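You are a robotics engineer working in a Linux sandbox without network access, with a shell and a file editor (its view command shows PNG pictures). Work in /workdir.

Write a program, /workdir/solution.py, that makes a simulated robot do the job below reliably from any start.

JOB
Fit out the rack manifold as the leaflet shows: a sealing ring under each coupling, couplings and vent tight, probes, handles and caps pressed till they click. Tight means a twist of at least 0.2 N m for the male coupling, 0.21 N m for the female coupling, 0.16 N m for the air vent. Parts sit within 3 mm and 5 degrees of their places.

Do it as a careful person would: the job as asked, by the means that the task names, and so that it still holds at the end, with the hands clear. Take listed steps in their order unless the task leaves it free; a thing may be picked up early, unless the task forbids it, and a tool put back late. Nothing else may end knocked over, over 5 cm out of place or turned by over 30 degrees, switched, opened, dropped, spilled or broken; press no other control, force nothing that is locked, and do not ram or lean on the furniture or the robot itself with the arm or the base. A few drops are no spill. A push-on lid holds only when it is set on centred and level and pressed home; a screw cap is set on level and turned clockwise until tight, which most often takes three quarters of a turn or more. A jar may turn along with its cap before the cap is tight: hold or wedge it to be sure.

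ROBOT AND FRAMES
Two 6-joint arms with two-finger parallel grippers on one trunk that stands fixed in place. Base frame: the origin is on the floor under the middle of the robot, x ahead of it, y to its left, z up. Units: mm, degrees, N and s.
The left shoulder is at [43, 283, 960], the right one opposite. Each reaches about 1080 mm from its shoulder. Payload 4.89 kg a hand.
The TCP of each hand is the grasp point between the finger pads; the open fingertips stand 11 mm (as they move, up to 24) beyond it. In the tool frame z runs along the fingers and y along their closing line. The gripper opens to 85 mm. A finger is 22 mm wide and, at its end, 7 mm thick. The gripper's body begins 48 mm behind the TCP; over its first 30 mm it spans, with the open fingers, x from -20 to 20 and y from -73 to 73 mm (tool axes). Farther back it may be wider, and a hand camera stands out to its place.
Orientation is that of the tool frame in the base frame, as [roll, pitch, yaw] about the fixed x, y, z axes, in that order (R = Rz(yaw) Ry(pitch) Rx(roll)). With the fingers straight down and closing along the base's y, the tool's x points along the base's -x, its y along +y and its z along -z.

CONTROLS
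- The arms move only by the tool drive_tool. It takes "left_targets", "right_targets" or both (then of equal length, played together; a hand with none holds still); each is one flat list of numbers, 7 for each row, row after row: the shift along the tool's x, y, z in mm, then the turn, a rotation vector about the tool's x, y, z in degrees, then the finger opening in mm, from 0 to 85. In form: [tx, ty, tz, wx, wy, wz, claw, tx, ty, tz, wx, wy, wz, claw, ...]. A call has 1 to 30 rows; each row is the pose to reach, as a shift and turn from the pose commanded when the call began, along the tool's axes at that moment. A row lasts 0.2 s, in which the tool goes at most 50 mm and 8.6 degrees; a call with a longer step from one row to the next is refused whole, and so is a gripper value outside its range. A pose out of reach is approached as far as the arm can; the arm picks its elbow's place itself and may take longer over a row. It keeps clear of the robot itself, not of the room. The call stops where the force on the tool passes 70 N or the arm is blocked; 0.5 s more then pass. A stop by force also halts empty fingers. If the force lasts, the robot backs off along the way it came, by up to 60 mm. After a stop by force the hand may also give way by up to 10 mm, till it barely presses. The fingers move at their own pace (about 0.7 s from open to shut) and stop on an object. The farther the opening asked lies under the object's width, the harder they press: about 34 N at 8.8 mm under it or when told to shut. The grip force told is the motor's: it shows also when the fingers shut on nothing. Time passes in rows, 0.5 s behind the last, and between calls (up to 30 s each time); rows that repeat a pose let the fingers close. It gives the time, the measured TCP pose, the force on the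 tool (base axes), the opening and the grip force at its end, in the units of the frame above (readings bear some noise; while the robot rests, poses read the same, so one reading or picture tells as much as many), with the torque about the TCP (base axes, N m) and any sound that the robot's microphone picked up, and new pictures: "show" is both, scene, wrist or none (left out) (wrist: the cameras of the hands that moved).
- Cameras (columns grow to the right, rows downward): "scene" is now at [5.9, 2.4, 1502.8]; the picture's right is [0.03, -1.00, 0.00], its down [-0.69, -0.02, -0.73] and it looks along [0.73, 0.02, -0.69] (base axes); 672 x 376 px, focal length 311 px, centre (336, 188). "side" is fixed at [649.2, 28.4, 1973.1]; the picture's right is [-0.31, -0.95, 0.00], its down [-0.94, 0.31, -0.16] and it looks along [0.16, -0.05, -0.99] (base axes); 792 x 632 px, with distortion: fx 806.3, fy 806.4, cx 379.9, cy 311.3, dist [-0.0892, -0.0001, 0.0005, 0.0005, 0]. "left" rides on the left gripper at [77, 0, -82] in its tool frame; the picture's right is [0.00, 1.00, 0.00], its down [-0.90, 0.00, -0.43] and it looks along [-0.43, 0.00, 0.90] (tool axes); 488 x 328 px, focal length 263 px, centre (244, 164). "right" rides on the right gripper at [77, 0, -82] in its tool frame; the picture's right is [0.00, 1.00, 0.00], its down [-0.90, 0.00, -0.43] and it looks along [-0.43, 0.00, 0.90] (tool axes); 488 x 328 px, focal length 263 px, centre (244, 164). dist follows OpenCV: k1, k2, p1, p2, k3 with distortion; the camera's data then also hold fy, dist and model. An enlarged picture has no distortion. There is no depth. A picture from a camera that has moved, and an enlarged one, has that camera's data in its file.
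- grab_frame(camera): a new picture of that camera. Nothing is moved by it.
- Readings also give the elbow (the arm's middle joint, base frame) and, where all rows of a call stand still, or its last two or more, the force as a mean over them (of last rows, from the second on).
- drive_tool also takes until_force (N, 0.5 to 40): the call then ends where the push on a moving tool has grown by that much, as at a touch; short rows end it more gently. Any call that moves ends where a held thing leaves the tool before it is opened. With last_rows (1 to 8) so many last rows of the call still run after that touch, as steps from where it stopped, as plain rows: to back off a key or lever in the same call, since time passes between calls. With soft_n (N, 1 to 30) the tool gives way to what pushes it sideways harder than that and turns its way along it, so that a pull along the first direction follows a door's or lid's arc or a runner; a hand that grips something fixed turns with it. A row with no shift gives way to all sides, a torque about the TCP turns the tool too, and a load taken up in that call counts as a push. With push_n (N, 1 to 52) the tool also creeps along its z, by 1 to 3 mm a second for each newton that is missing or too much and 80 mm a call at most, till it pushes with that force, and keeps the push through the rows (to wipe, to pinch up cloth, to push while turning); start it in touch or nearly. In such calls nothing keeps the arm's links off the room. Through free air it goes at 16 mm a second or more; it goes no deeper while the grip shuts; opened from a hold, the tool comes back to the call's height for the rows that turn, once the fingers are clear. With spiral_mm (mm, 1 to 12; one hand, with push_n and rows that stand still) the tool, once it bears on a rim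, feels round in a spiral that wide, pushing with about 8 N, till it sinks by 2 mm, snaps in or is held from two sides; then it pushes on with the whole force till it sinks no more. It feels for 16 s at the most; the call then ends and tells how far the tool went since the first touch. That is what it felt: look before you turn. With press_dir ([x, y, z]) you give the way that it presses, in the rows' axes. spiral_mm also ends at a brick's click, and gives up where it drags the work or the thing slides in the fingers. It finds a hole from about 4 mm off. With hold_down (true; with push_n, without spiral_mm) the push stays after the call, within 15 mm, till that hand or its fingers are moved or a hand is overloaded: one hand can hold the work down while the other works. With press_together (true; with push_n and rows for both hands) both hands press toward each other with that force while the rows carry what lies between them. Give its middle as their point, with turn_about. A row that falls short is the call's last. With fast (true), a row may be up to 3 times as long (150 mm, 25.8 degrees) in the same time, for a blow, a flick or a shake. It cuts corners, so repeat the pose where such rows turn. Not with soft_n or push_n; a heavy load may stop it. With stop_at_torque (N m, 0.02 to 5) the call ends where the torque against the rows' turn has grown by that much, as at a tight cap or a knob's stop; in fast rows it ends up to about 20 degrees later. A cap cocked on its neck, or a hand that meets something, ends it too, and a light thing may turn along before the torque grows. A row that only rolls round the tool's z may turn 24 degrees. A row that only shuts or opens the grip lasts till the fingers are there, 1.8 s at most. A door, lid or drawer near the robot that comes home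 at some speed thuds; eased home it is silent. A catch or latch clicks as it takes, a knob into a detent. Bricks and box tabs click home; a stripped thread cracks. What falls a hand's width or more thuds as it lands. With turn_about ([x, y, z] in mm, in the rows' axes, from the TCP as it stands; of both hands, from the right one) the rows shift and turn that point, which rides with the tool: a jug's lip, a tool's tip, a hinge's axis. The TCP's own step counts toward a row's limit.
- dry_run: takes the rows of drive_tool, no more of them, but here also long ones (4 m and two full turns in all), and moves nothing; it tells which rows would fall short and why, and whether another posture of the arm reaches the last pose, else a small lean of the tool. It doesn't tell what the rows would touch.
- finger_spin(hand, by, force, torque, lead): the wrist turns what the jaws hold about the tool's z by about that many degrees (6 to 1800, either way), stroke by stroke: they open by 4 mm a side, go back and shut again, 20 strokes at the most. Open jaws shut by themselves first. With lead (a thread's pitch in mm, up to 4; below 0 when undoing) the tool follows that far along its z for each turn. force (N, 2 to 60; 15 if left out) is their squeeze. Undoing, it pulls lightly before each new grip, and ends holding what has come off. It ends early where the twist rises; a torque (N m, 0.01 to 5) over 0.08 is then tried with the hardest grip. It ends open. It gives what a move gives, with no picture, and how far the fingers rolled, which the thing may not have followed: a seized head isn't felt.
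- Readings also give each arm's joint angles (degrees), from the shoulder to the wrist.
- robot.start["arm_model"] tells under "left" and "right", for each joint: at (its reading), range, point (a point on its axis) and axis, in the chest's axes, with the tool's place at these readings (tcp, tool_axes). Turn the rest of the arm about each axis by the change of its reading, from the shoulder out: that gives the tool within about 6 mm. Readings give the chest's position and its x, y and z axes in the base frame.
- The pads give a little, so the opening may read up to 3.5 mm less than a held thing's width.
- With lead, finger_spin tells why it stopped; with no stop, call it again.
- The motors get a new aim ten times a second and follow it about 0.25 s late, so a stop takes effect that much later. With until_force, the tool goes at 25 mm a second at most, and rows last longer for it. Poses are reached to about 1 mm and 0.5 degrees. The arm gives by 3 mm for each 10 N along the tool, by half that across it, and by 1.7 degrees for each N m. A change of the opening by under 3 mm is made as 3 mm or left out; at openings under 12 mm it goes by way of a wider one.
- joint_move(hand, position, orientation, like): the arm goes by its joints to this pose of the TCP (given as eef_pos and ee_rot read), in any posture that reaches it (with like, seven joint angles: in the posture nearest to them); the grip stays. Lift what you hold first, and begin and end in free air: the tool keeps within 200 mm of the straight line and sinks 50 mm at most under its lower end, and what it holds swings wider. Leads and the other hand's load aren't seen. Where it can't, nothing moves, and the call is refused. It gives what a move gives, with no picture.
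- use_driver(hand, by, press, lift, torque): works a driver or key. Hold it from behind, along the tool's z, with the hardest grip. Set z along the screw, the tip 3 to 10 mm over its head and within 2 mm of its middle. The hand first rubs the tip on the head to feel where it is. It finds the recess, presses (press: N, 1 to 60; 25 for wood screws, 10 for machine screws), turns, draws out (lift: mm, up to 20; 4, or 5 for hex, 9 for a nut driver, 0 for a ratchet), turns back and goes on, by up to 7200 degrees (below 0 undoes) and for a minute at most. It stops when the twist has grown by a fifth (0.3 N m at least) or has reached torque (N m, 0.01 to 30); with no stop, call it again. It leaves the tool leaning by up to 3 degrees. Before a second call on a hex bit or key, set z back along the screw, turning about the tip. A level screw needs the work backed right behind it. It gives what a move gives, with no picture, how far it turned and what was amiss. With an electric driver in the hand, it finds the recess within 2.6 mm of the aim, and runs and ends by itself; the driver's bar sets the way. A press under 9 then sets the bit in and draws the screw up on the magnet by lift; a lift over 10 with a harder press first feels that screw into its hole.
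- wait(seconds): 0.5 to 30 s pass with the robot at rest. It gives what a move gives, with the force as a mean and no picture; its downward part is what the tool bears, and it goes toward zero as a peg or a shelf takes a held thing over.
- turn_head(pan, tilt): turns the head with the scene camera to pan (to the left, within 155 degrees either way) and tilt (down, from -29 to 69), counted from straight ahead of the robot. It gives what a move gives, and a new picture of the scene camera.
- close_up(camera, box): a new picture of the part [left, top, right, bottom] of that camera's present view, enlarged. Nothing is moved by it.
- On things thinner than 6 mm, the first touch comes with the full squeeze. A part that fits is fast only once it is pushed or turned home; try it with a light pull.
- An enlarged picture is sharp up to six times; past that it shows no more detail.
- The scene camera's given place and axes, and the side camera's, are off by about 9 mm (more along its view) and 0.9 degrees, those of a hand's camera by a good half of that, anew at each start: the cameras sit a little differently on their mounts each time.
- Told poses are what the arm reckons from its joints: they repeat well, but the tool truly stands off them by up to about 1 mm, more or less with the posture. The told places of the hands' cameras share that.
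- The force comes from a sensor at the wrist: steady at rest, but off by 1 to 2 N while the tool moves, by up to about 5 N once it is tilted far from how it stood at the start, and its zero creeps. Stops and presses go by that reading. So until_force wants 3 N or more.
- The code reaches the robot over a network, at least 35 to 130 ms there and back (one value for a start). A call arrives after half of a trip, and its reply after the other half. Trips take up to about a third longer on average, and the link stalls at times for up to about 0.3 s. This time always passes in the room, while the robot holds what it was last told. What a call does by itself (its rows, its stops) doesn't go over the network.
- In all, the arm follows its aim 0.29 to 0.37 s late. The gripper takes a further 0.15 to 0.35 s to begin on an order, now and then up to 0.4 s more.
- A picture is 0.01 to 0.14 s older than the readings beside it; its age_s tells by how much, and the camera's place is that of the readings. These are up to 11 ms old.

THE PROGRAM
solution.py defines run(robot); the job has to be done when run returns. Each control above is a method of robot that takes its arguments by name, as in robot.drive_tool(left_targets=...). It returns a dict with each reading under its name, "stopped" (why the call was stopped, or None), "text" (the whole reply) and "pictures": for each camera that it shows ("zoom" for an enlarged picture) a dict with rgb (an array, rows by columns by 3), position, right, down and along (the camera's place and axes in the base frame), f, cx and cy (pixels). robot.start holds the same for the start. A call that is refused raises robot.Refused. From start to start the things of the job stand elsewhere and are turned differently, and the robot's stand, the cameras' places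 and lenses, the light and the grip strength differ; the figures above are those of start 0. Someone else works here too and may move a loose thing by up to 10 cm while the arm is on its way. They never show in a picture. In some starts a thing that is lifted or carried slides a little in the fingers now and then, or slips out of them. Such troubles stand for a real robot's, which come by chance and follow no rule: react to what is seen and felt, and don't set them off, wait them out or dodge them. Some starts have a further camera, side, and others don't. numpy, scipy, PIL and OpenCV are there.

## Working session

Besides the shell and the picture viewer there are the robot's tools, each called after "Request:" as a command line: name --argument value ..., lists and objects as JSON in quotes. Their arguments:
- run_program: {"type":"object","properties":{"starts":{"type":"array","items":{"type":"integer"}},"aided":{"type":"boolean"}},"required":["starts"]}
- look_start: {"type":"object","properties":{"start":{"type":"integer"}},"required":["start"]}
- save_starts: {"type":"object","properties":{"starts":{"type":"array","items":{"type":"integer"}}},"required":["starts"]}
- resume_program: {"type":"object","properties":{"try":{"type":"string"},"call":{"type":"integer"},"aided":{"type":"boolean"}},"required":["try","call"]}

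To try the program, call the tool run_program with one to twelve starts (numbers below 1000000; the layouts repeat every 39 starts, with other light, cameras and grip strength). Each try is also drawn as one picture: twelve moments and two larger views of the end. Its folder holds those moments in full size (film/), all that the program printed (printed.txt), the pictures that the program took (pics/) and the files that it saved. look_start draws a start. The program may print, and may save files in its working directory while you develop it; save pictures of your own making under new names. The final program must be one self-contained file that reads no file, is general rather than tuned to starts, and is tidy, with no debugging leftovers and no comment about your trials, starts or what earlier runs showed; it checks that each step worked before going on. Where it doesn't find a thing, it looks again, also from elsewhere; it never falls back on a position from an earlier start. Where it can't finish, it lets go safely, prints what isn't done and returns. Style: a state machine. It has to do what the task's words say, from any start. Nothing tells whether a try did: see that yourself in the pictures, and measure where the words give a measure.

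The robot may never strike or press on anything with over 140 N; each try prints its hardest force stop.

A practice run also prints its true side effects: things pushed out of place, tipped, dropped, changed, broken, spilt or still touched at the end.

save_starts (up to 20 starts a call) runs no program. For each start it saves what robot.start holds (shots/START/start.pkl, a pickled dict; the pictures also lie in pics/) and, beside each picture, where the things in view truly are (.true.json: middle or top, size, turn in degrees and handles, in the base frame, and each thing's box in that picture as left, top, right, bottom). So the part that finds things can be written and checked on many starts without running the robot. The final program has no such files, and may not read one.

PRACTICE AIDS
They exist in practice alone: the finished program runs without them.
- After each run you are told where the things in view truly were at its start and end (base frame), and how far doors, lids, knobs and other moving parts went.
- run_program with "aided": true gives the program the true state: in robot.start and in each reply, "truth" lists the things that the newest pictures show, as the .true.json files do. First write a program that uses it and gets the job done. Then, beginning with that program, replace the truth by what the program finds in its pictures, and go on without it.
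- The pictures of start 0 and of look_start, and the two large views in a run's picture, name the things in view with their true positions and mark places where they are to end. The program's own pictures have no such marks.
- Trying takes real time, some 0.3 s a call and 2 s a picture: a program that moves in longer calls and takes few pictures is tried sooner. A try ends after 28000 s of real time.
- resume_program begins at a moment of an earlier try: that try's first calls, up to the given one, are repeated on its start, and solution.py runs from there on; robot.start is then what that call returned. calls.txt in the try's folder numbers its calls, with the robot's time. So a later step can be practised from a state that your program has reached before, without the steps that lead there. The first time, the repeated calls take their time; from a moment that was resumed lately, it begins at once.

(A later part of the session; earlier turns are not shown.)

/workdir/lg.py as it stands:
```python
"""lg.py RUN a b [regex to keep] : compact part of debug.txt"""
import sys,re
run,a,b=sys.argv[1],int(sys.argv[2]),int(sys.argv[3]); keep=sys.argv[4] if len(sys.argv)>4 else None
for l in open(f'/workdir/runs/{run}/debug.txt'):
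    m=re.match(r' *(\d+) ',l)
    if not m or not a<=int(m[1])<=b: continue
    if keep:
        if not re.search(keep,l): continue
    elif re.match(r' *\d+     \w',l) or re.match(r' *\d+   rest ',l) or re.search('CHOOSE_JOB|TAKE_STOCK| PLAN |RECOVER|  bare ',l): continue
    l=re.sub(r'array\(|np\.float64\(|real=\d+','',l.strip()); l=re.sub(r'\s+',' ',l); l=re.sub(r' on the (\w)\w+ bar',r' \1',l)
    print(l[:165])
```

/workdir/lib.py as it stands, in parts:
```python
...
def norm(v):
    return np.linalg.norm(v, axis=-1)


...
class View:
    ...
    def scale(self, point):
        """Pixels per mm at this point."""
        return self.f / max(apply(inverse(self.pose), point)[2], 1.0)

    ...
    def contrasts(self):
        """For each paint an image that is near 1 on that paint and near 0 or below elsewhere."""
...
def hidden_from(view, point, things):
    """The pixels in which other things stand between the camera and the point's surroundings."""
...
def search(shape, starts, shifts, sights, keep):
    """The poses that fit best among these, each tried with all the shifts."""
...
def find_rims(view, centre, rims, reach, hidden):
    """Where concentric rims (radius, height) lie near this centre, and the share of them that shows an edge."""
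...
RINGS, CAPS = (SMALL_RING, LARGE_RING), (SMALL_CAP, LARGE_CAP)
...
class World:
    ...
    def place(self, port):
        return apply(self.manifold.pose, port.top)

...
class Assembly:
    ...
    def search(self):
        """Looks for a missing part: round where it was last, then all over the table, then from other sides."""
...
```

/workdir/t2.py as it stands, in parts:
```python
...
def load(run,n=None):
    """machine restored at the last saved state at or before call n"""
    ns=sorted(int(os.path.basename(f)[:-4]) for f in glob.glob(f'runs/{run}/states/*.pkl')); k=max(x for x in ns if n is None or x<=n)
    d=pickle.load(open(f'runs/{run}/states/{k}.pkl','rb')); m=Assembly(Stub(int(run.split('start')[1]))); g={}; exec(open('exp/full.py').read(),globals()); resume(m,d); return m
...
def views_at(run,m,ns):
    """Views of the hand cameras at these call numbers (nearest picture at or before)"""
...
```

```bash
cd /workdir && cat src/j_survey.py; cat ed.py
```

```text
# ---------------------------------------------------------------------------
# Finding the manifold, calibrating the hand cameras on it, and surveying the table
# ---------------------------------------------------------------------------

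MARKS = manifold_marks()


def spot_manifold(world, views):
    """The manifold's pose by its coloured bands and valves, and how well they match."""
    band = MARKS.pieces[0].middle
    shifts = level_shifts(12, 3.0)
    results = [(None, 0.0)]
    for view in views:
        patches = {}
        for colour in BAR_Y:
            _, _, stats, centres = cv2.connectedComponentsWithStats((view.contrasts[colour] > 0.5).astype(np.uint8))
            points = view.on_level(centres[1:], world.level + BAR_TOP)
            sizes = stats[1:, cv2.CC_STAT_AREA] / np.array([view.scale(p) for p in points]) ** 2
            patches[colour] = points[world.on_table(points, 0) & (sizes > 120)] if len(points) else []
        for red, blue in itertools.product(patches["red"], patches["blue"]):
            if abs(norm(red - blue) - 2 * BAR_Y["red"]) < 28:
                sights = [(v, hidden_from(v, red, [])) for v in views if v.shows((red + blue) / 2)]
                starts = [pose(red, turn(EZ, bearing(red - blue) - 90 + yaw)) @ pose(-band) for yaw in range(-20, 21, 4)]
                for score, T in search(MARKS, [shifted(T, (world.level - T[2, 3]) * EZ) for T in starts], shifts, sights, 1):
                    results.append((refine(MARKS, T, sights, FLAT), score))
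    return max(results, key=lambda r: r[1])


def sight_ports(arm, ports, reach):
    """Close-ups of the ports in view, as (view, port, pixel of its middle)."""
    world, found = arm.world, []
    for port in ports:
        centre = world.place(port)
        if arm.camera.outlook().shows(centre, 25):
            view = arm.camera.close_up(centre, 2 * (port.rims[1][0] + reach) + 8)
            at, support = find_rims(view, centre, port.rims, reach, hidden_from(view, centre, world.known(world.manifold)))
            if support > 0.4:
                found.append((view, port, view.project(at)))
    return found


def solve_mount(arm, sightings):
    """Fits the camera's mount and the manifold's pose to the sightings; returns the typical miss in mm."""
    world = arm.world
    before = world.manifold.pose

    def misses(x):
        mount, T = twist(x[:6]), before @ flat_pose(*x[6:])
        out = []
        for view, port, pixel in sightings:
            view.mount, point = mount, apply(T, port.top)
            out.append((view.project(point) - pixel) / view.scale(point))
        return np.concatenate(out)

    slack = np.array([6, 6, 12, 0.7, 0.7, 0.7, 30, 30, 0.01, 5])
    fit = least_squares(lambda x: np.r_[misses(x), 0.15 * x / slack], np.r_[untwist(arm.camera.mount), np.zeros(4)],
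                        loss="soft_l1", f_scale=0.3)
    arm.camera.mount = twist(fit.x[:6])
    world.move_manifold(before @ flat_pose(*fit.x[6:]))
    return float(np.percentile(abs(misses(fit.x)), 80))


def find_manifold(arm):
    """Looks at the place where the manifold should be and finds its rough pose."""
    world, eyes = arm.world, []
    for distance in (330, 420):
        view = arm.look(apply(world.manifold.pose, MARKS.middle * (0.5, 1, 1)), distance, 0.9 * distance, eyes)
        T, score = spot_manifold(world, [view])
        if score > 0.35:
            world.move_manifold(T)
            return view
        eyes.append(view.eye)
    raise Setback(f"the {arm.name} camera does not see the manifold")


def fingertips_on(arm, point):
    """The handiest pose with the closed fingertips on this point, or None."""
    poses = shifted(spins(15) @ fingers_down(finger_tip(0) * EZ), point)
    usable = poses[arm.model.reaches(shifted(poses, 22 * EZ), 3)]
    for T in sorted(usable, key=arm.effort):
        if arm.room([T], 0, arm.world.known(), spacing=7.0, fingers=False) > 6:
            return T
    return None


def touch_down(arm, T, give):
    """Lowers the fingertips from over this pose; returns how much higher than it they touched."""
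    arm.settle(shifted(T, give * EZ))
    if not arm.feel(shifted(T, -give * EZ), 4, 1.2):
        return -math.inf
    return arm.pose[2, 3] - T[2, 3]


def touch_level(arm):
    """Takes the table's height from a touch on the manifold; returns the point that was touched."""
    world = arm.world
    for port in [*WELLS.values(), *VALVES.values()]:
        T = fingertips_on(arm, world.place(port))
        if T is not None:
            arm.travel(shifted(T, 22 * EZ), 0)
            error = touch_down(arm, T, 10)
            arm.rise(30)
            if math.isfinite(error):
                world.level += error
                world.move_manifold(shifted(world.manifold.pose, error * EZ))
                return world.place(port)
    return world.manifold.middle


def touch_table(arm, spot):
    """Feels the table at a free spot, since the arm's reckoning of heights changes with its span."""
    T = fingertips_on(arm, spot)
    if T is not None:
        arm.travel(shifted(T, 22 * EZ), 0)
        error = touch_down(arm, T, 6)
        if DEBUG: log('  table', arm.name, spot, 'error %.1f' % error, arm.heights)
        if abs(error) < 3.5:
            arm.correct(spot, -error * EZ)
        arm.rise(30)


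def calibrate(arm):
    """Finds how the hand's camera sits; returns the manifold's pose as this arm has it, and where it was touched."""
    world = arm.world
    arm.camera.balance = colour_balance(find_manifold(arm).rgb)
    spot = min((apply(world.manifold.pose, (x, 0, 66.6)) for x in (0, 30, 60, 90)),
               key=lambda p: abs(arm.span(p) - 700))
    out = unit((spot - arm.base) * (1, 1, 0))
    side = np.cross(EZ, out)
    ports = sorted(RIMMED_PORTS, key=lambda port: norm(world.place(port) - spot))[:5]
    sightings = []
    for ahead, aside, distance, roll, lean in ((0, 0, 150, 0, 0), (0, 55, 150, 100, 0), (-60, 0, 150, 180, 0),
                                               (0, -55, 150, -100, 0), (0, 0, 110, -100, 25), (0, 0, 75, 60, 0)):
        R = turn(-side, lean) @ frame(-EZ, heading(bearing(side) + roll))
        arm.travel(arm.within_reach(pose(spot + ahead * out + aside * side - distance * R[:, 2], R)), 85)
        sightings += sight_ports(arm, ports, 16 if len(sightings) < 6 else 6)
        if sightings:
            solve_mount(arm, sightings)
    if len(sightings) < 10:
        raise Setback(f"the {arm.name} camera sees too few ports")
    touched = touch_level(arm)
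    miss = solve_mount(arm, sightings)
    if DEBUG: log('calibrated', arm.name, len(sightings), 'miss %.2f' % miss, untwist(arm.camera.mount), 'level %.1f' % world.level, world.manifold.pose[:3, 3], '%.2f' % bearing(world.manifold.pose[:3, 0]))
    if miss > 0.8:
        raise Setback(f"the {arm.name} camera's calibration does not add up")
    return world.manifold.pose, touched


def reconcile(world, findings):
    """Brings both arms' reckonings to one frame, halfway between them, unless the manifold was moved meanwhile."""
    first, second = (T for T, _ in findings.values())
    stayed = norm((first - second)[:2, 3]) < 5
    common = blend(first, second, 0.5) if stayed else shifted(second, (first - second)[2, 3] / 2 * EZ)
    for arm, (T, touched) in findings.items():
        arm.correct(touched, (common - T)[:3, 3] * (stayed, stayed, 1))
    world.level = common[2, 3]
    world.move_manifold(common)


def overview(arm):
    """Pictures of the arm's half of the table from above."""
    views, middle = [], np.clip(arm.world.manifold.middle[1], -130, 130)
    for k, y in enumerate((90, 290, 490)):
        for x in (610, 790, 970)[::-1 if k % 2 else 1]:
            views.append(arm.look(np.array([x, middle + y * arm.sign, arm.world.level]), 370, 330))
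    return views


def mosaic(views, paint, z, low, high, step):
    """How surely the level z has this paint, rows along y and columns along x; NaN where no view shows it."""
    x, y = np.meshgrid(np.arange(low[0], high[0], step), np.arange(low[1], high[1], step))
    points = np.stack([x, y, np.full_like(x, z)], -1)
    total, count = np.zeros(x.shape), np.zeros(x.shape)
    for view in views:
        pixels = view.project(points)
        hand = cover(view, [apply(t.pose, piece.corners) for t in view.gripper for piece in t.shape.pieces], 8)
        weight = ~lookup(hand, pixels, True) * view.rays(pixels)[..., 2] ** 6
        total, count = total + weight * lookup(view.share(paint), pixels), count + weight
    return np.where(count > 0, total / np.maximum(count, 1e-9), np.nan)


def spot_faces(world, views, paint, height, half, yaws, most, edge_only=False):
    """The poses of up to so many level rectangles of one paint; of a leaning board only the front edge counts."""
    step, rim = 4.0, 14.0
    low, high = world.AREA[0] - 100, world.AREA[1] + 100
    image = np.nan_to_num(mosaic(views, paint, world.level + height, low, high, step) * 2 - 1).astype(np.float32)
    span = np.arange(-int((norm(half) + 2 * rim) / step), int((norm(half) + 2 * rim) / step) + 1) * step
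    grid = np.stack([*np.meshgrid(span, span), np.zeros((len(span),) * 2)], -1)
    scores = []
    for yaw in yaws:
        local = (grid @ turn(EZ, yaw))[..., :2]
        outside = (abs(local) - half).max(-1)
        ring = (outside / step + 0.5).clip(0, 1) * (outside < rim) * ~(edge_only & (local[..., 0] > 0))
        face = (0.5 - outside / step).clip(0, 1) * np.where(outside > -rim, 1, 0.3)
        scores.append(cv2.filter2D(image, -1, 0.6 * face / face.sum() - 0.4 * ring / ring.sum(), borderType=cv2.BORDER_CONSTANT))
    scores, found = np.array(scores), []
    while len(found) < most and scores.max() > 0.5:
        k, row, column = np.unravel_index(scores.argmax(), scores.shape)
        found.append(flat_pose(low[0] + column * step, low[1] + row * step, world.level, yaws[k]))
        rows, columns = np.ogrid[:scores.shape[1], :scores.shape[2]]
        scores[:, np.hypot(rows - row, columns - column) * step < 1.8 * min(half)] = 0
    return found


def find_fixtures(world, views):
    """Finds the trays, the cartons and the leaflet."""
    def fitted(name, shape, T):
        sights = [(v, hidden_from(v, T[:3, 3], [world.manifold])) for v in views if v.shows(apply(T, shape.corners)).mean() > 0.3]
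        outline = Shape(shape.pieces[0])
        return Thing(name, shape, refine(outline, T, sights, FLAT, (8, 6, 4, 3)))

    rows, columns = np.nonzero(ndimage.binary_opening(mosaic(views, "table", world.level, *world.AREA, 5.0) > 0.5, iterations=3))
    world.table = ConvexHull(world.AREA[0] + 5.0 * np.c_[columns, rows]).equations
    quarter = np.arange(-45, 45, 3.0)
    trays = sorted(spot_faces(world, views, "black", 10, (95, 87), quarter, 2), key=lambda T: -T[1, 3])
    world.fixtures = [fitted("tray", RING_TRAY if T[1, 3] > world.manifold.middle[1] else SOCKET_TRAY, T) for T in trays]
    world.fixtures += [fitted("carton", CARTON, T) for T in spot_faces(world, views, "tan", 63, CARTON.high[:2], quarter, 4)]
    world.fixtures += [Thing("leaflet", LEAFLET, T @ pose((-20, 0, 0)))
                       for T in spot_faces(world, views, "white", 0, (20, 210), np.arange(-20, 20.1, 1.0), 1, True)]


def inspect(arm, point):
    """Looks closely at a place from two sides and takes stock of the parts there."""
    world, views = arm.world, []
    for _ in range(2):
        arm.travel(arm.vantage(point, 235, [view.eye for view in views[:1]], world.loose()), 85)
        whole = arm.camera.picture()
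        for thing in world.displaced(whole):
            raise Upset(f"the {thing.name} has been moved")
        spots = [part.middle for part in world.loose() if part.pose is not None and norm(part.middle - point) < 70]
        spots += [spot for colour in world.MISTAKEN_FOR for _, spot, _ in world.strays(whole, colour) if norm(spot - point) < 125]
        taken = []
        for spot in sorted([point] + spots, key=lambda p: norm(p - point))[:9]:
            if whole.shows(spot, 25) and not any(view.shows(spot, 34 * view.scale(spot)) for view in taken):
                taken.append(arm.camera.close_up(spot, 115))
        views += taken
    world.take_stock(views)
    return views


def leads(world, views):
    """Places where the views show something that may be one of the missing parts, the likeliest first."""
    colours = {part.colour for part in world.loose() if part.pose is None}
    found = [(size, spot, colour) for view in views for colour in colours for size, spot, _ in world.strays(view, colour)]
    votes = [sum(min(size, 300) for size, other, paint in found if paint == colour and norm(other - spot) < 20)
             / max(sum(view.shows(spot, 20) for view in views), 1) for _, spot, colour in found]
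    return [found[k][1] for k in np.argsort(votes)[::-1]]


def hiding_places(world):
    """Places that the overview shows badly: round the manifold and the cartons, and the table's near side."""
    spots = [apply(world.manifold.pose, (x, y, 0)) for x in (-100, 100) for y in (-70, 70)]
    spots += [apply(carton.pose, (x, 0, 0)) for carton in world.fixtures if carton.name == "carton" for x in (-90, 90)]
    spots += [np.array([world.AREA[0, 0] + 60, y, world.level]) for y in (-450, -150, 150, 450)]
    return sorted(spots, key=lambda spot: spot[1])
def sub(f,a,b,n=1):
    f='/workdir/src/'+f.replace('.py','')+'.py' if '/' not in f else f
    s=open(f).read(); assert a in s,(f,a); assert n==0 or s.count(a)==1,(f,a,s.count(a)); open(f,'w').write(s.replace(a,b))
def between(f,a,b,new):
    f='/workdir/src/'+f.replace('.py','')+'.py' if '/' not in f else f
    s=open(f).read(); i=s.index(a); j=s.index(b,i+1) if b else len(s); open(f,'w').write(s[:i]+new+s[j:])
```

```bash
cd /workdir && grep -n "MALE_X\|BAR_Y =\|BAR_TOP =" src/d_shapes.py | head -5; sed -n '/^def manifold_shape/,/^def manifold_marks/p' src/d_shapes.py; sed -n '/^def finger_tip/,/^def hand_shape/p' src/d_shapes.py; sed -n '/^def hand_shape/,/^$/p' src/d_shapes.py; grep -n "TRAY =" -A3 src/d_shapes.py; cat t2.py | head -40
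```

```text
126:BAR_Y = {"red": 42.0, "blue": -42.0}
127:BAR_TOP = 53.0
128:VALVE_X, MALE_X, FEMALE_X, WELL_X, VENT_X = -104.0, -26.7, 38.2, 88.1, 142.9
141:                   barrel("steel", 30.9, BAR_TOP, 66.6, MALE_X, y), barrel("steel", 35.3, BAR_TOP, 66.6, FEMALE_X, y),
def manifold_shape():
    pieces = [block("black", xs, (-82, 82), (0, 17)) for xs in ((-104, -75), (113.5, 143))]
    for colour, y in BAR_Y.items():
        def section(half, grown=0.0):
            a, b = half + grown, half - 3 + grown
            return [(y + p * s, 35 + q * t) for p, q in ((a, b), (b, a)) for s in (-1, 1) for t in (-1, 1)]
        pieces += [prism("steel", 0, (-132, 166), section(18)), prism("steel", 0, (-167, -132), section(16)),
                   prism(colour, 0, (-73.2, -55), section(18, 0.2)), block(colour, (-25, 75), (y - 18.2, y - 18), (24, 46)),
                   nut("brass", 21, BAR_TOP, 59, VALVE_X, y),
                   block("brass", (VALVE_X - 4.5, VALVE_X + 4.5), (y - 2.5, y + 2.5), (59, 71)),
                   barrel("steel", 30.9, BAR_TOP, 66.6, MALE_X, y), barrel("steel", 35.3, BAR_TOP, 66.6, FEMALE_X, y),
                   barrel("steel", 16, BAR_TOP, 74, WELL_X, y), barrel("steel", 24.1, BAR_TOP, 64, VENT_X, y)]
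    return Shape(*pieces)


def manifold_marks():
def finger_tip(opening):
    """How far the fingertips stand beyond the TCP."""
    return math.sqrt(57 ** 2 - (opening / 2 - 5.5) ** 2) - 32.7


@functools.lru_cache(None)
def finger_shape(opening):
    tip, w = finger_tip(opening), opening / 2
    pieces = []
    for side in ((1, 1), (-1, 1)):
        backing = np.array([(w + 7, tip - 6.5), (w + 13.5, tip - 13), (w + 13.5, tip - 44), (w + 7, tip - 44)])
        pieces += [block("hand", (-11, 11), (side[0] * w, side[0] * (w + 7)), (tip - 37.5, tip)),
                   prism("hand", 0, (-7, 7), backing * side)]
    return Shape(*pieces)


@functools.lru_cache(None)
def link_shape(opening):
    """The levers that carry the fingers."""
    tip, w = finger_tip(opening), opening / 2
    y, z = np.interp(opening, (0, 30, 85), (56, 61, 62)), np.interp(opening, (0, 30, 85), (-64, -71, -88))
    outer = np.array([(w + 7, tip - 40), (w + 28, tip - 44), (w + 32, tip - 50), (y + 7, z), (y, z - 8), (30, -95)])
    inner = np.array([(w + 2, tip - 39), (w + 12, tip - 37), (20, -80), (7, -80)])
    return Shape(*(prism("hand", 0, (-half, half), outline * side)
                   for side in ((1, 1), (-1, 1)) for half, outline in ((13.5, outer), (19.5, inner))))


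@functools.lru_cache(None)
def hand_shape():
def hand_shape():
    """The gripper's body with the camera."""
    return Shape(block("hand", (-20, 20), (-18, 18), (-100, -48)), barrel("hand", 78, -190, -98),
                 block("hand", (-53, 38), (-17, 17), (-122, -82)), block("hand", (64, 99), (-14, 14), (-117, -80)),
                 block("hand", (30, 80), (-8, 8), (-140, -100)))
160:RING_TRAY = tray_shape(191, 170, *((d, 20, x, y) for x in (-62, 0) for d, y in ((25, 0), (20, -55))),
161-                       (16, 30, 62, 0), (16, 30, 62, -55))
162:SOCKET_TRAY = tray_shape(190, 178, *((d, 20, x, y) for x in (-62, 0) for d, y in ((28.5, 0), (24, 60))), (22, 20, 62, -61))
163-CARTON = Shape(block("tan", (-59, 59), (-79, 79), (0, 63)))
164-LEAFLET = Shape(*(block("print", (15 * k, 15 * k + 60), (-210, 210), (0, 26 * k + 26)) for k in range(10)))
165-
from dev import *
import sys,lib,time
exec(open('exp/devtools.py').read())
class Stub:
    def __init__(s,n): s.start=pickle.load(open(f'/workdir/shots/{n%39}/start.pkl','rb'))
def load(run,n=None):
    """machine restored at the last saved state at or before call n"""
    ns=sorted(int(os.path.basename(f)[:-4]) for f in glob.glob(f'runs/{run}/states/*.pkl')); k=max(x for x in ns if n is None or x<=n)
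    d=pickle.load(open(f'runs/{run}/states/{k}.pkl','rb')); m=Assembly(Stub(int(run.split('start')[1]))); g={}; exec(open('exp/full.py').read(),globals()); resume(m,d); return m
def show(W):
    for p in W.parts: print(p.name, None if p.pose is None else (p.middle, p.pose[:3,2], round(float(p.quality),2)))
def views_at(run,m,ns):
    """Views of the hand cameras at these call numbers (nearest picture at or before)"""
    pf=picfiles('runs/'+run); out=[]; keep=dict(m.link.readings); st={}
    for n,name,kw,r in calls('runs/'+run):
        st.update({k:v for k,v in r.items() if k!='pictures'})
        if n in ns and n in pf and kw.get('camera') in('left','right'):
            p=dict(list(r['pictures'].values())[0]); p['rgb']=np.array(Image.open(pf[n]).convert('RGB'))
            m.link.readings.update(st); a=m.arms[kw['camera']=='right']; out.append(a.camera.develop(p))
    m.link.readings=keep
    return out
```

```bash
cd /workdir && for d in runs/021_start*; do echo $d $(grep -m1 "calibrated" $d/debug.txt | sed 's/.*level//') $(grep -m1 fixtures $d/debug.txt | sed "s/array//g; s/[()\[',]//g; s/\]//g; s/carton.*//; s/.*fixtures//"); done; ls runs/021_start3/states | tr '\n' ' ' | cut -c1-400
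```

```text
runs/021_start1 740.9 [790.13 117.92 740.87] -89.93 tray 803. 399. 0 tray 798. -178. 0
runs/021_start11 740.3 [660.44 61.06 740.27] 179.99 tray 801. 348. 0 tray 832. -208. 18
runs/021_start13 739.6 [826.7 22.35 739.57] -88.44 tray 801. 302. 0 tray 801. -279. 0
runs/021_start16 739.8 [805.85 -15.77 739.77] -90.07 tray 767. 293. 3 tray 799. -330. 0
runs/021_start2 740.7 [792.08 17.17 740.67] 176.02 tray 853. 301. 0 tray 850. -279. 0
runs/021_start23 739.7 [840.77 18.47 739.67] -90.10 tray 873. 316. 4 tray 840. -299. -4
runs/021_start25 740.5 [790.16 18.54 740.47] -90.04 tray 786. 298. 1 tray 801. -281. 0
runs/021_start3 739.8 [823.49 8.38 739.76] 95.20 tray 782. 300. -2 tray 798. -281. 0
runs/021_start30 740.5 [670.91 43.26 740.47] -17.22 tray 794. 315. -3 tray 802. -280. 0
runs/021_start35 739.6 [709.23 56.4 739.57] -150.90 tray 831. 349. 20 tray 799. -229. 0
runs/021_start37 739.8 [839.85 -31.47 739.77] -89.90 tray 859. 242. -5 tray 849. -330. 0
runs/021_start9 740.2 [790.32 18.22 740.17] -89.89 tray 811. 324. -1 tray 801. -280. 0
1041.pkl 1101.pkl 1169.pkl 1225.pkl 1231.pkl 1237.pkl 1241.pkl 1285.pkl 1294.pkl 1295.pkl 1301.pkl 1302.pkl 1308.pkl 1313.pkl 1365.pkl 1374.pkl 1375.pkl 1381.pkl 1382.pkl 1388.pkl 1393.pkl 1439.pkl 1448.pkl 1449.pkl 1455.pkl 1456.pkl 1462.pkl 1467.pkl 1513.pkl 1541.pkl 1565.pkl 1619.pkl 1644.pkl 1666.pkl 1718.pkl 1768.pkl 1791.pkl 1837.pkl 1859.pkl 1902.pkl 1950.pkl 223.pkl 234.pkl 271.pkl 304.pkl
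```

View /workdir/start0/pics/000_side.png

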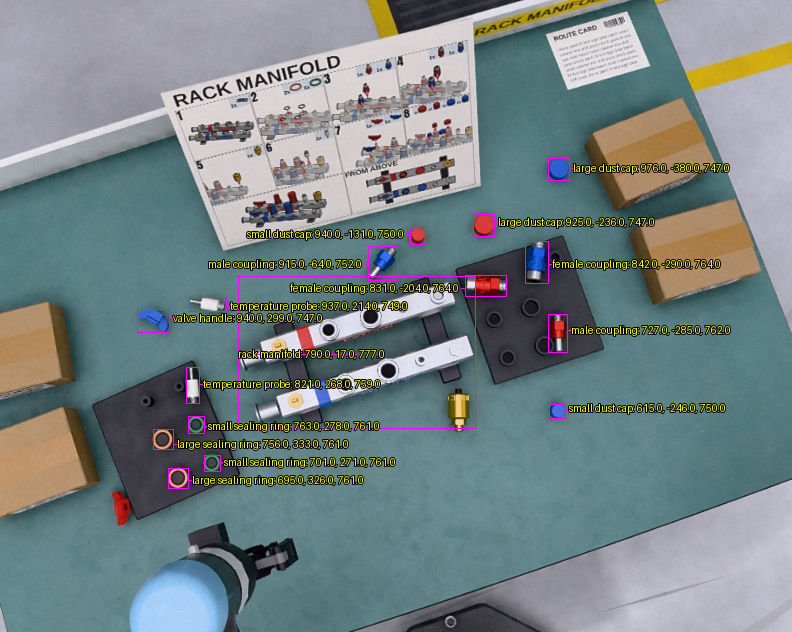

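```bash
cd /workdir && python3 lg.py 021_start16 300 520 | cut -c1-170 | head -70; grep -n "def find_upright" -A14 src/e_fitting.py
```

```text
300 in hand green small ring q 0.43 near 0.82 far 0.88 shift 1.0 [ 0.12 0.59 -1.34] axis [ 0. -0. 0.]
307 lowered green small ring s [ 0.15 -0.64 -0.07]
310 CHECK_RING left t=374 
312 place green small ring s [-0.58 -0.58 0. ] q 0.49
312 ring [ 0.04 -0.28 0. ] q 0.55
312 LOCATE left orange large ring r t=376 
322 gone orange large ring [765.36 292.16 761.22] q 0.59 was 0.88
322 identify [765.49 291.28 765.82] [('orange large ring', 0.6), 0.92))]
322 identify [765.02 291.53 765.82] []
322 identify [703.81 288.6 765.82] []
322 ends white probe 3.1 1.2 q 0.68 0.57
322 located orange large ring ([764.7 , 291.34, 761.22]), [0., 0., 1.]), 0.59)
322 moves left 0.4 None
322 MOVE_PART left t=383 
324 pre-grasp orange large ring q 0.94 seen 1.00 moved 0.6 turn 0.0
327 support drop 10.4 error 0.1
332 grip orange large ring width 28.7 of 29 force 17.1 tilt 0 cost 0.4 patch on pad [ 0. 0. -2.4] miss [ 0.3 -0.35 0.1 ]
335 in hand orange large ring q 0.50 near 0.88 far 0.93 shift 0.9 [-0.08 0.73 -0.58] axis [-0. -0. 0.]
339 in hand orange large ring q 0.46 near 0.79 far 0.89 shift 0.8 [-0.26 0.7 -0.31] axis [-0. -0. 0.]
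341 set down orange large ring True dz -1.4 F [-0.4 0. 1.4] tilt 0 [500.07 -0.08 765.31]
344 LOCATE left orange large ring r t=416 
350 located orange large ring ([499.87, 0.23, 741.22]), [ 0., -0., 1.]), 0.94)
353 FIT right t=429 
357 pre-grasp orange large ring q 0.94 seen 1.00 moved 0.7 turn 0.0
360 support drop 1.8 error 0.3
362 grip orange large ring width 28.7 of 29 force 17.4 tilt 0 cost 6.1 patch on pad [ 0. 0. -0.95] miss [-0.31 0.24 0.35]
365 in hand orange large ring q 0.26 near 0.82 far 0.83 shift 1.7 [ 0.22 -0.61 2.35] axis [ 0. 0. -0.]
367 place orange large ring r [0.69 0.96 0. ] q 0.85
369 in hand orange large ring q 0.75 near 0.77 far 0.82 shift 0.1 [ 0.17 -0.08 -0.2 ] axis [ 0. -0. -0.]
376 lowered orange large ring r [-0.03 -1.01 -2.05]
379 CHECK_RING right t=465 
381 place orange large ring r [-2.36 -1.62 0. ] q 0.38
383 place orange large ring r [0. 0.45 0. ] q 0.55
383 ring [-1.94 -2.04 -0. ] q 0.79
383 SETBACK CHECK_RING orange large ring r | the orange large ring r does not sit in its place
383 LOCATE right orange large ring r t=469 
399 ends white probe 7.1 1.8 q 0.63 0.53
399 located orange large ring ([703.38, 287.86, 761.22]), [-0., 0., 1.]), 0.81)
399 moves left 0.5 None
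399 MOVE_PART left t=489 
401 pre-grasp orange large ring q 0.97 seen 1.00 moved 0.4 turn 0.0
405 support drop 10.4 error 0.1
408 grip orange large ring width 28.7 of 29 force 17.3 tilt 0 cost 0.5 patch on pad [ 0. 0. -2.4] miss [-0.28 -0.27 0. ]
411 in hand orange large ring q 0.59 near 0.91 far 0.94 shift 0.7 [ 0.19 0.7 -0.45] axis [ 0. -0. -0.]
415 in hand orange large ring q 0.56 near 0.79 far 0.87 shift 0.7 [-0.06 0.63 -0.18] axis [-0. -0. 0.]
417 set down orange large ring True dz -1.4 F [0.4 0.3 1.1] tilt 0 [499.99 0.18 765.21]
420 LOCATE left orange large ring r t=519 
426 located orange large ring ([500.31, 0.33, 741.22]), [ 0., -0., 1.]), 0.91)
429 FIT right t=532 
433 pre-grasp orange large ring q 0.95 seen 1.00 moved 0.7 turn 0.0
436 support drop 1.8 error 0.2
438 grip orange large ring width 28.7 of 29 force 16.8 tilt 0 cost 6.1 patch on pad [ 0. 0. -0.95] miss [-0.15 0.04 0.35]
441 in hand orange large ring q 0.22 near 0.85 far 0.85 shift 1.9 [ 0.29 -0.61 2.52] axis [ 0. 0. -0.]
443 place orange large ring r [-2.16 -1.63 0. ] q 0.45
445 place orange large ring r [-0.03 -0.06 0. ] q 0.60
449 in hand orange large ring q 0.54 near 0.58 far 0.72 shift 0.3 [ 2.05 0.09 -2.42] axis [2.52 0.31 0.05]
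452 lowered orange large ring r [ 0.13 -0.24 0.48]
455 CHECK_RING right t=567 
457 place orange large ring r [-1.78 -1.4 0. ] q 0.50
457 ring [0.43 0.47 0. ] q 0.54
457 LOCATE right orange large ring s t=568 
457 SEARCH right t=568 
463 LOCATE right orange large ring s t=576 
463 SEARCH right t=576 
463 SURVEY right t=576 
512 fixtures [('tray', [767., 293.]), 3), ('tray', [ 800., -330.]), 0), ('carton', [949., 471.]), -4), ('carton', [780., 480.]), 3), ('carton', [ 948., -569.]), 5), 
214:def find_upright(shape, T, sights, reach, yaws=(0,)):
215-    """The pose on the same level near this one that fits best, and how good it is."""
216-    start = search(shape, [T @ flat_pose(0, 0, 0, yaw) for yaw in yaws], level_shifts(reach, 1.0), sights, 1)[0][1]
217-    T = refine(shape, start, sights, FLAT, (2, 1.5, 1, 1))
218-    return T, judge(shape, T, sights)[0]
219-
220-
221-def find_rims(view, centre, rims, reach, hidden):
222-    """Where concentric rims (radius, height) lie near this centre, and the share of them that shows an edge."""
223-    scale, ray = view.scale(centre), unit(centre - view.eye)
224-    points = np.vstack([circle(radius, z, count=48) for radius, z in rims])
225-    tangents = unit(np.cross(EZ, points))
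226-    normals = unit(view.project(centre + points + 0.1 * tangents) - view.project(centre + points))[:, ::-1] * (1, -1)
227-    light = np.log(cv2.GaussianBlur(view.colours.mean(2), (0, 0), max(0.14 * scale, 0.8)))
228-    slopes = [np.where(hidden, 0, cv2.Sobel(light, cv2.CV_32F, *way) * scale / 8) for way in ((1, 0), (0, 1))]
```

```bash
cd /workdir && grep -h "lowered" runs/021_start*/debug.txt | grep -v ring | sed 's/.*lowered //; s/ on the .* bar//; s/^\(red\|blue\|white\|brass\) //' | awk '{k=$1" "$2; for(i=1;i<=NF;i++) if($i=="left") v=$(i+1); a[k]=a[k]" "v} END{for(k in a) print k":"a[k]}' | cut -c1-330
```

```text
male coupling: 4.3 10.2 4.0 4.5 3.4 4.6 4.8 7.9 5.9 5.7 7.4 2.2 4.5 11.1 11.1 3.9 6.6 6.5 4.1 3.9 4.6 4.8 4.1 9.5 4.2 3.3 3.9 4.6 4.6 4.3 4.2 4.6 11.0 11.0 4.0
large cap: 8.8 1.4 8.6 1.2 -0.9 -1.0 7.9 0.2 -1.0 10.6 10.5 1.1 9.7 2.7 8.6 1.5 1.3 9.2 1.4 8.4 1.3 9.0 8.9 1.1 1.5 1.5 8.8 3.3 9.4 4.8 10.0 2.8 10.0 9.9 0.2 9.3 8.2 0.1
probe left: 13.4 20.2 19.6 5.9 17.9 15.5 6.1 17.9 14.1 5.6 17.4 11.0 17.8 13.5 5.7 19.0 19.0 -0.1 17.0 16.6 5.2 14.5 7.8 18.2 11.3 21.6 21.5 6.8 13.0 17.1 7.1 13.0 17.6 9.9 10.2 17.3 13.4 18.9 14.0 7.5 17.8 10.2 18.3 8.8 18.6 18.2 7.2 19.2 14.0 6.5 20.2 20.0 7.7 18.5 14.2 5.8
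handle left: 10.7 2.3 10.8 10.8 2.1 10.7 10.6 2.3 13.5 13.4 4.5 2.4 10.8 10.7 2.4 1.9 10.9 2.2 12.0 12.0 2.3 2.5 2.2 11.2 11.1 2.1 10.7 2.6 11.5 11.5 2.5 10.9 11.0 2.4 10.8 10.8 2.1 11.3 11.2 2.3 2.2 2.3 13.7 5.4 2.3 11.2 2.3 10.7 10.7 1.9 10.6 10.6 2.2
small cap: 1.0 12.6 12.1 -1.9 13.9 13.9 1.3 -1.4 13.8 13.6 1.1 15.4 15.3 6.3 14.9 10.0 10.9 10.8 -1.5 14.7 14.5 1.8 14.8 14.4 0.1 11.6 11.3 -1.0 13.7 10.8 1.2 0.5 13.7 1.2 13.5 13.5 1.4 14.3 14.2 1.2 1.2 13.8 3.4 14.3 13.5 1.3 14.5 13.8 1.1 14.4 13.8 0.0 14.8 13.8 1.4 14.0 11.9 1.6 -0.6
female coupling: 6.1 6.1 6.0 6.2 6.2 6.0 5.7 6.2 6.2 6.1 7.4 7.4 7.2 9.3 6.1 6.0 12.9 12.9 7.9 5.5 11.8 11.8 6.4 6.3 6.3 6.3 5.6 6.5 6.5 5.4 6.2 6.2 6.1 6.1 6.1 5.9 6.1 5.7 5.9 5.9 5.8 7.8 7.8 5.9 4.3 8.1 8.1 8.1 7.8 9.2 6.2 6.1 6.2 6.2 6.1 6.0 6.0 5.9 6.2 6.2 4.8 6.2 6.2 5.6
air vent: 7.6 3.8 4.1 15.3 15.3 15.2 13.9 4.1 4.3 7.8 4.2 9.6 5.8 7.7 4.3 7.7 4.1 9.5 9.4 4.8 2.7 2.6 6.8
```

```bash
cd /workdir && python3 lg.py 021_start23 0 9999 'white probe|SETBACK' | grep -v "ends\|in hand\|LOCATE" | cut -c1-150 | sed -n 1,40p; sed -n 228,248p src/e_fitting.py
```

```text
150 identify [976.43 88.71 745.87] [('white probe', 0.65), 1.0))]
150 rest white probe [ 0.14 0.12 -0.2 ] lean 1.7 q 0.65 -> 0.65 True
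266 identify [896.03 369.42 765.87] [('white probe', 0.74), 1.0))]
266 rest white probe [ 0.15 -0.1 -0.42] lean 5.4 q 0.74 -> 0.73 True
266 white probe ([892.6, 372.6, 758.8]), [ 0.82, -0.58, -0. ]), 0.73)
266 white probe ([971.1, 85.9, 748.8]), [0.9 , 0.43, 0. ]), 0.65)
456 rest white probe [-0.09 0.34 -0.65] lean 1.4 q 0.71 -> 0.70 True
927 rest white probe [ 0.09 -0.06 0.37] lean 0.8 q 0.72 -> 0.72 True
927 located white probe ([971.32, 86.2 , 748.81]), [ 0.9 , 0.43, -0. ]), 0.72)
929 pre-grasp white probe q 0.73 seen 1.00 moved 0.4 turn 0.2
937 grip white probe width 17.5 of 18 force 32.5 tilt 30 cost 3.6 patch on pad [-8. -0. -6.] miss [-0.49 0.07 -0.06]
944 SETBACK MOVE_PART white probe r | the left arm was stopped: stopped in row 3 (left hand): the held thing left the tool; the commanded pose is now 
950 rest white probe [-0.34 0.38 -1.46] lean 2.8 q 0.68 -> 0.69 True
950 located white probe ([892.71, 372.75, 758.82]), [ 0.82, -0.58, -0. ]), 0.69)
952 pre-grasp white probe q 0.81 seen 1.00 moved 0.3 turn 3.5
957 grip white probe width 17.5 of 18 force 32.2 tilt 0 cost 0.6 patch on pad [-4. 0. -4.5] miss [ 0.26 -0.17 0.28]
964 SETBACK MOVE_PART white probe r | something is in the way of the white probe
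968 SETBACK RECOVER white probe r | something is in the way of the white probe
972 SETBACK RECOVER white probe r | something is in the way of the white probe
1032 identify [521.91 47.57 745.87] [('white probe', 0.62), 1.0))]
1032 identify [550.1 2.33 745.87] [('white probe', 0.67), 1.0))]
1032 rest white probe [ 0.08 -0.35 0.87] lean 0.3 q 0.62 -> 0.62 True
1032 rest white probe [ 0.03 -0.12 0.63] lean 1.3 q 0.67 -> 0.67 True
1032 white probe ([547.2, 2.1, 748.8]), [ 0.99, 0.15, -0. ]), 0.67)
1032 white probe ([519.8, 45.1, 748.8]), [ 0.84, 0.54, -0. ]), 0.62)
1040 rest white probe [ 0.05 -0.07 0.53] lean 2.7 q 0.68 -> 0.66 True
1040 rest white probe [ 0.22 -0.02 0.61] lean 3.7 q 0.69 -> 0.66 True
1040 located white probe ([547.02, 1.97, 748.83]), [ 0.99, 0.15, -0. ]), 0.66)
1042 pre-grasp white probe q 0.69 seen 1.00 moved 0.6 turn 0.3
1050 grip white probe width 17.5 of 18 force 28.1 tilt 40 cost 5.9 patch on pad [-2. -0. -1.5] miss [-0.35 -0.3 0.06]
1057 place white probe r [-0.74 0.35 0. ] q 0.61
1061 lowered white probe r left 21.6 of 19.8 [-0.22 0.06] F [ 3.2 -0.4 1. ]
1063 lowered white probe r left 21.5 of 19.8 [-0.42 0.06] F [ 1.9 -0.8 4.6]
1064 lowered white probe r left 6.8 of 19.8 [-1.62 -0.94] F [ 2.2 0. -0.2] it sank and bears again, or i
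1067 FEEL_SEAT right white probe r t=1902 
1073 top white probe r proud 5.3
1086 top white probe r proud -0.5
1095 rest white probe [ 0.14 -0.13 0.82] lean 0.1 q 0.69 -> 0.68 True
1095 located white probe ([519.59, 44.56, 748.8 ]), [ 0.85, 0.53, -0. ]), 0.68)
1097 pre-grasp white probe q 0.55 seen 1.00 moved 0.4 turn 1.4
    slopes = [np.where(hidden, 0, cv2.Sobel(light, cv2.CV_32F, *way) * scale / 8) for way in ((1, 0), (0, 1))]
    steps = np.arange(-reach * scale, reach * scale + 1, max(0.3 * scale, 1.0))
    moves = np.stack(np.meshgrid(steps, steps), -1).reshape(-1, 1, 2)
    best = (-1.0, centre)
    for depth in np.arange(-1.5, 1.6, 0.75) * reach * (reach > 4):
        at = centre + ray * depth
        pixels = view.project(at + points)[::2] + moves
        slope = sum(lookup(s, pixels) * normals[::2, k] for k, s in enumerate(slopes))
        score = np.minimum(abs(slope), 0.15).mean(1)
        if score.max() > best[0]:
            found = view.eye + view.rays(view.project(at) + moves[score.argmax(), 0]) * norm(at - view.eye)
            best = (score.max(), found)
    at, support = best[1], 0.0
    for near in (0.7, 0.5, 0.4):
        pixels = view.project(at + points)
        offsets, strength = find_edges(np.log(view.colours), pixels, normals, max(near * scale, 1.2))
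        weights = ((strength - 0.04) / 0.12).clip(0, 1) * ~lookup(hidden, pixels, True)
        edge = Match(view, points, pixels + normals * offsets[:, None], normals, weights)
        at = at + adjust(lambda x: edge.misses(pose(at + x)), np.zeros(3), (3, 3, 3), weights, 0.15)
        support = (weights * (abs(edge.misses(pose(at))) < 0.1 + 0.7 / scale)).mean()
    return view.on_level(view.project(at), centre[2]), support
```

```bash
cd /workdir && grep -n "^def " src/a_geometry.py | cut -c1-90 | tr '\n' ';'; sed -n '/^def inverse/,/^$/p;/^def carried/,/^$/p;/^def level_shifts/,/^$/p;/^def turn/,/^$/p;/^def hidden_from/,/^$/p' src/*.py; grep -n "resume\b" -A22 exp/full.py | sed -n 1,60p | cut -c1-200
```

```text
23:def unit(v):;28:def norm(v):;32:def turn(axis, degrees):;36:def pose(position=(0, 0, 0), rotation=None):;44:def flat_pose(x, y, z, yaw):;48:def inverse(T):;52:def apply(T, points):;56:def carried(poses, points):;62:def shifted(T, shift):;70:def twist(vector):;75:def untwist(T):;79:def frame(z, y):;86:def fingers_down(point, closing=EY):;90:def heading(degrees):;94:def bearing(v):;98:def angle_between(a, b):;102:def wrap(degrees, period=360.0):;106:def blend(A, B, share):;def turn(axis, degrees):
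    return Rotation.from_rotvec(unit(axis) * math.radians(degrees)).as_matrix()

def inverse(T):
    return pose(-T[:3, :3].T @ T[:3, 3], T[:3, :3].T)

def carried(poses, points):
    """The points as each of an array of poses carries them."""
    poses = np.asarray(poses)
    return points @ np.swapaxes(poses[..., :3, :3], -1, -2) + poses[..., None, :3, 3]

def hidden_from(view, point, things):
    """The pixels in which other things stand between the camera and the point's surroundings."""
    line = point + np.outer(np.geomspace(2, 0.85 * norm(view.eye - point), 24), unit(view.eye - point))
    lumps = []
    for thing in list(things) + view.gripper:
        gaps = thing.gaps(line)
        ahead = gaps.min(0) < np.minimum(gaps[0] - 0.7, 70)
        lumps += [apply(thing.pose, piece.corners) for piece, near in zip(thing.shape.pieces, ahead) if near]
    return cover(view, lumps, 1.5 + 0.8 * view.scale(point))

def level_shifts(reach, step):
    steps = np.arange(-reach, reach + 0.01, step)
    return np.array([(x, y, 0) for x in steps for y in steps])

16:def resume(m,d):
17-    restore(d,m.world,m.arms); P=m.world.parts; e=d['m']
18-    for j,v in zip(m.jobs,d['jobs']): j.__dict__.update(v); j.part=None if v['part'] is None else P[v['part']]; j.setbacks=j.moves=j.searches=0
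19-    m.arm=m.arms[e['arm']]; m.job=None if e['job'] is None else m.jobs[e['job']]; m.part=None if e['part'] is None else P[e['part']]
20-    m.findings={a:None for a in m.arms}; m.levelled=True; m.surveyed=e['surveyed']
21-    for a,w in zip(m.arms,e['widths']): a.grip_width=w
22-    if e['hold'] is not None: m.pick=Pick(m.part.kind.holds[e['hold']],None,0,None,0)
23-    return State[e['state']]
24-STOP=None; RESUME=None
25-def run(robot):
26-    global _KEEP
27-    d=_pickle.load(open(RESUME,'rb')) if RESUME else None
28-    robot=Rec(robot,d['n'] if d else 0); _LOG[:]=open('debug.txt','w'),robot; _KEEP=open('keep.pkl','wb')
29-    m=Assembly(robot)
30-    if d:
31:        first=resume(m,d); real=m.spot_manifold
32-        def once(): m.spot_manifold=real; return first
33-        m.spot_manifold=once
34-    import contextlib,io
35-    try:
36-        with contextlib.redirect_stdout(io.StringIO()): m.run()
37-    except SystemExit: pass
38-    print('left:',[str(j) for j in m.jobs if not j.done][:3],'setbacks',m.setbacks)
```

```bash
cd /workdir && cat > t21.py <<'EOF'
from t2 import *
import re
from multiprocessing import Pool
def one(run):
    out=[]; L=[l for l in open(f'runs/{run}/debug.txt') if re.search(r'place (green|orange|red|blue) (small ring|large ring|male|female)',l)]
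    ns=[int(l.split()[0]) for l in L]
    m=load(run,ns[0]+0); vs=dict(zip(sorted(set(ns)),views_at(run,m,set(ns))))
    for n,l in zip(ns,L):
        m=load(run,n); job=next(j for j in m.jobs if str(j) in l); v=vs[n]; W=m.world; c=W.place(job.port)
        ring=job if job.kind in RINGS else job.needs
        hid=hidden_from(v,c,[])
        a,q=find_rims(v,c,job.port.rims,7,hid)
        mask=ndimage.binary_dilation(v.contrasts[ring.colour]>0.5,iterations=max(round(0.5*v.scale(c)),1))
        b,r=find_rims(v,c,job.port.rims,7,hid|mask)
        out.append((run,n,str(job)[:22],(a-c)[:2],q,(b-c)[:2],r,mask.mean()))
    return out
if __name__=='__main__':
    R=sum(Pool(4).map(one,['021_start16','021_start37','021_start3','021_start9']),[])
    for x in R:
        if norm(x[3]-x[5])>0.35 or x[6]<0.36: print(x[0][9:],x[1],x[2],x[3].round(1),'%.2f'%x[4],x[5].round(1),'%.2f'%x[6],'%.2f'%x[7])
    print(len(R),np.percentile([x[4] for x in R],[5,25,50]).round(2),np.percentile([x[6] for x in R],[5,25,50]).round(2))
EOF
nproc; timeout 550 python3 t21.py 2>&1 | tail -30
```

```text
2
16 381 orange large ring on t [-1.6 -0.5] 0.37 [7.4 0.7] 0.14 0.08
16 443 orange large ring on t [-2.2 -1.6] 0.45 [-0.2 -0.1] 0.38 0.08
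16 445 orange large ring on t [-0.  -0.1] 0.60 [3.1 5. ] 0.24 0.10
16 457 orange large ring on t [ 0.1 -0. ] 0.45 [1.7 1.3] 0.19 0.11
16 962 red male coupling on t [0.6 0.7] 0.45 [-2.8  8.8] 0.25 0.09
16 1054 blue male coupling on  [-0.2 -1.4] 0.52 [ 0.3 -0.8] 0.25 0.10
16 1137 red female coupling on [-1.3  0.2] 0.46 [0.4 1.2] 0.18 0.11
37 388 green small ring on th [-0.  -0.2] 0.56 [6.9 2.7] 0.17 0.15
37 425 green small ring on th [-0. -0.] 0.51 [ 4.5 -5.7] 0.15 0.12
37 1296 red male coupling on t [0.5 0.4] 0.64 [ 7.1 -0.6] 0.14 0.13
37 1357 blue male coupling on  [-0.4 -0.5] 0.48 [-1.1 -7.8] 0.15 0.14
3 271 green small ring on th [ 0.  -0.1] 0.45 [ 6.8 -1.6] 0.17 0.09
3 342 green small ring on th [-0.3 -0.7] 0.70 [ 7.  -3.4] 0.18 0.09
3 380 orange large ring on t [0. 0.] 0.52 [6.8 6.4] 0.19 0.11
3 433 orange large ring on t [-0.  0.] 0.45 [-5.8 -3.4] 0.19 0.10
3 501 red male coupling on t [ 0.2 -1. ] 0.71 [-6.2 -0.2] 0.16 0.10
3 561 blue male coupling on  [-0.1  1. ] 0.41 [ 4.7 -4.6] 0.19 0.10
3 638 red female coupling on [ 0.4 -1.7] 0.52 [7.6 2.1] 0.15 0.10
3 718 blue female coupling o [0.4 1.1] 0.78 [-7.6 -2.3] 0.19 0.10
9 280 green small ring on th [-0. -0.] 0.37 [-5.4 -3.6] 0.12 0.10
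9 315 green small ring on th [-0.  -0.1] 0.53 [ 5.4 -4.8] 0.11 0.10
9 349 orange large ring on t [-0.  -0.1] 0.49 [0.3 0.1] 0.17 0.16
9 383 orange large ring on t [ 0. -0.] 0.56 [ 1.  -0.1] 0.17 0.16
9 427 red male coupling on t [ 0.6 -0.6] 0.49 [-6.3 -4.1] 0.14 0.09
9 493 blue male coupling on  [-0.7  0.6] 0.44 [6.5 0.7] 0.13 0.09
9 583 red female coupling on [ 1.3 -0.3] 0.56 [-0.3 -0.9] 0.14 0.15
9 675 blue female coupling o [0.7 2.8] 0.54 [-0.1  2.9] 0.26 0.17
9 677 blue female coupling o [-0.6  3.9] 0.45 [-1.6 -5.6] 0.20 0.12
9 679 blue female coupling o [0.5 3.3] 0.63 [ 9.3 -2.3] 0.16 0.12
46 [0.42 0.47 0.56] [0.13 0.16 0.19]
```

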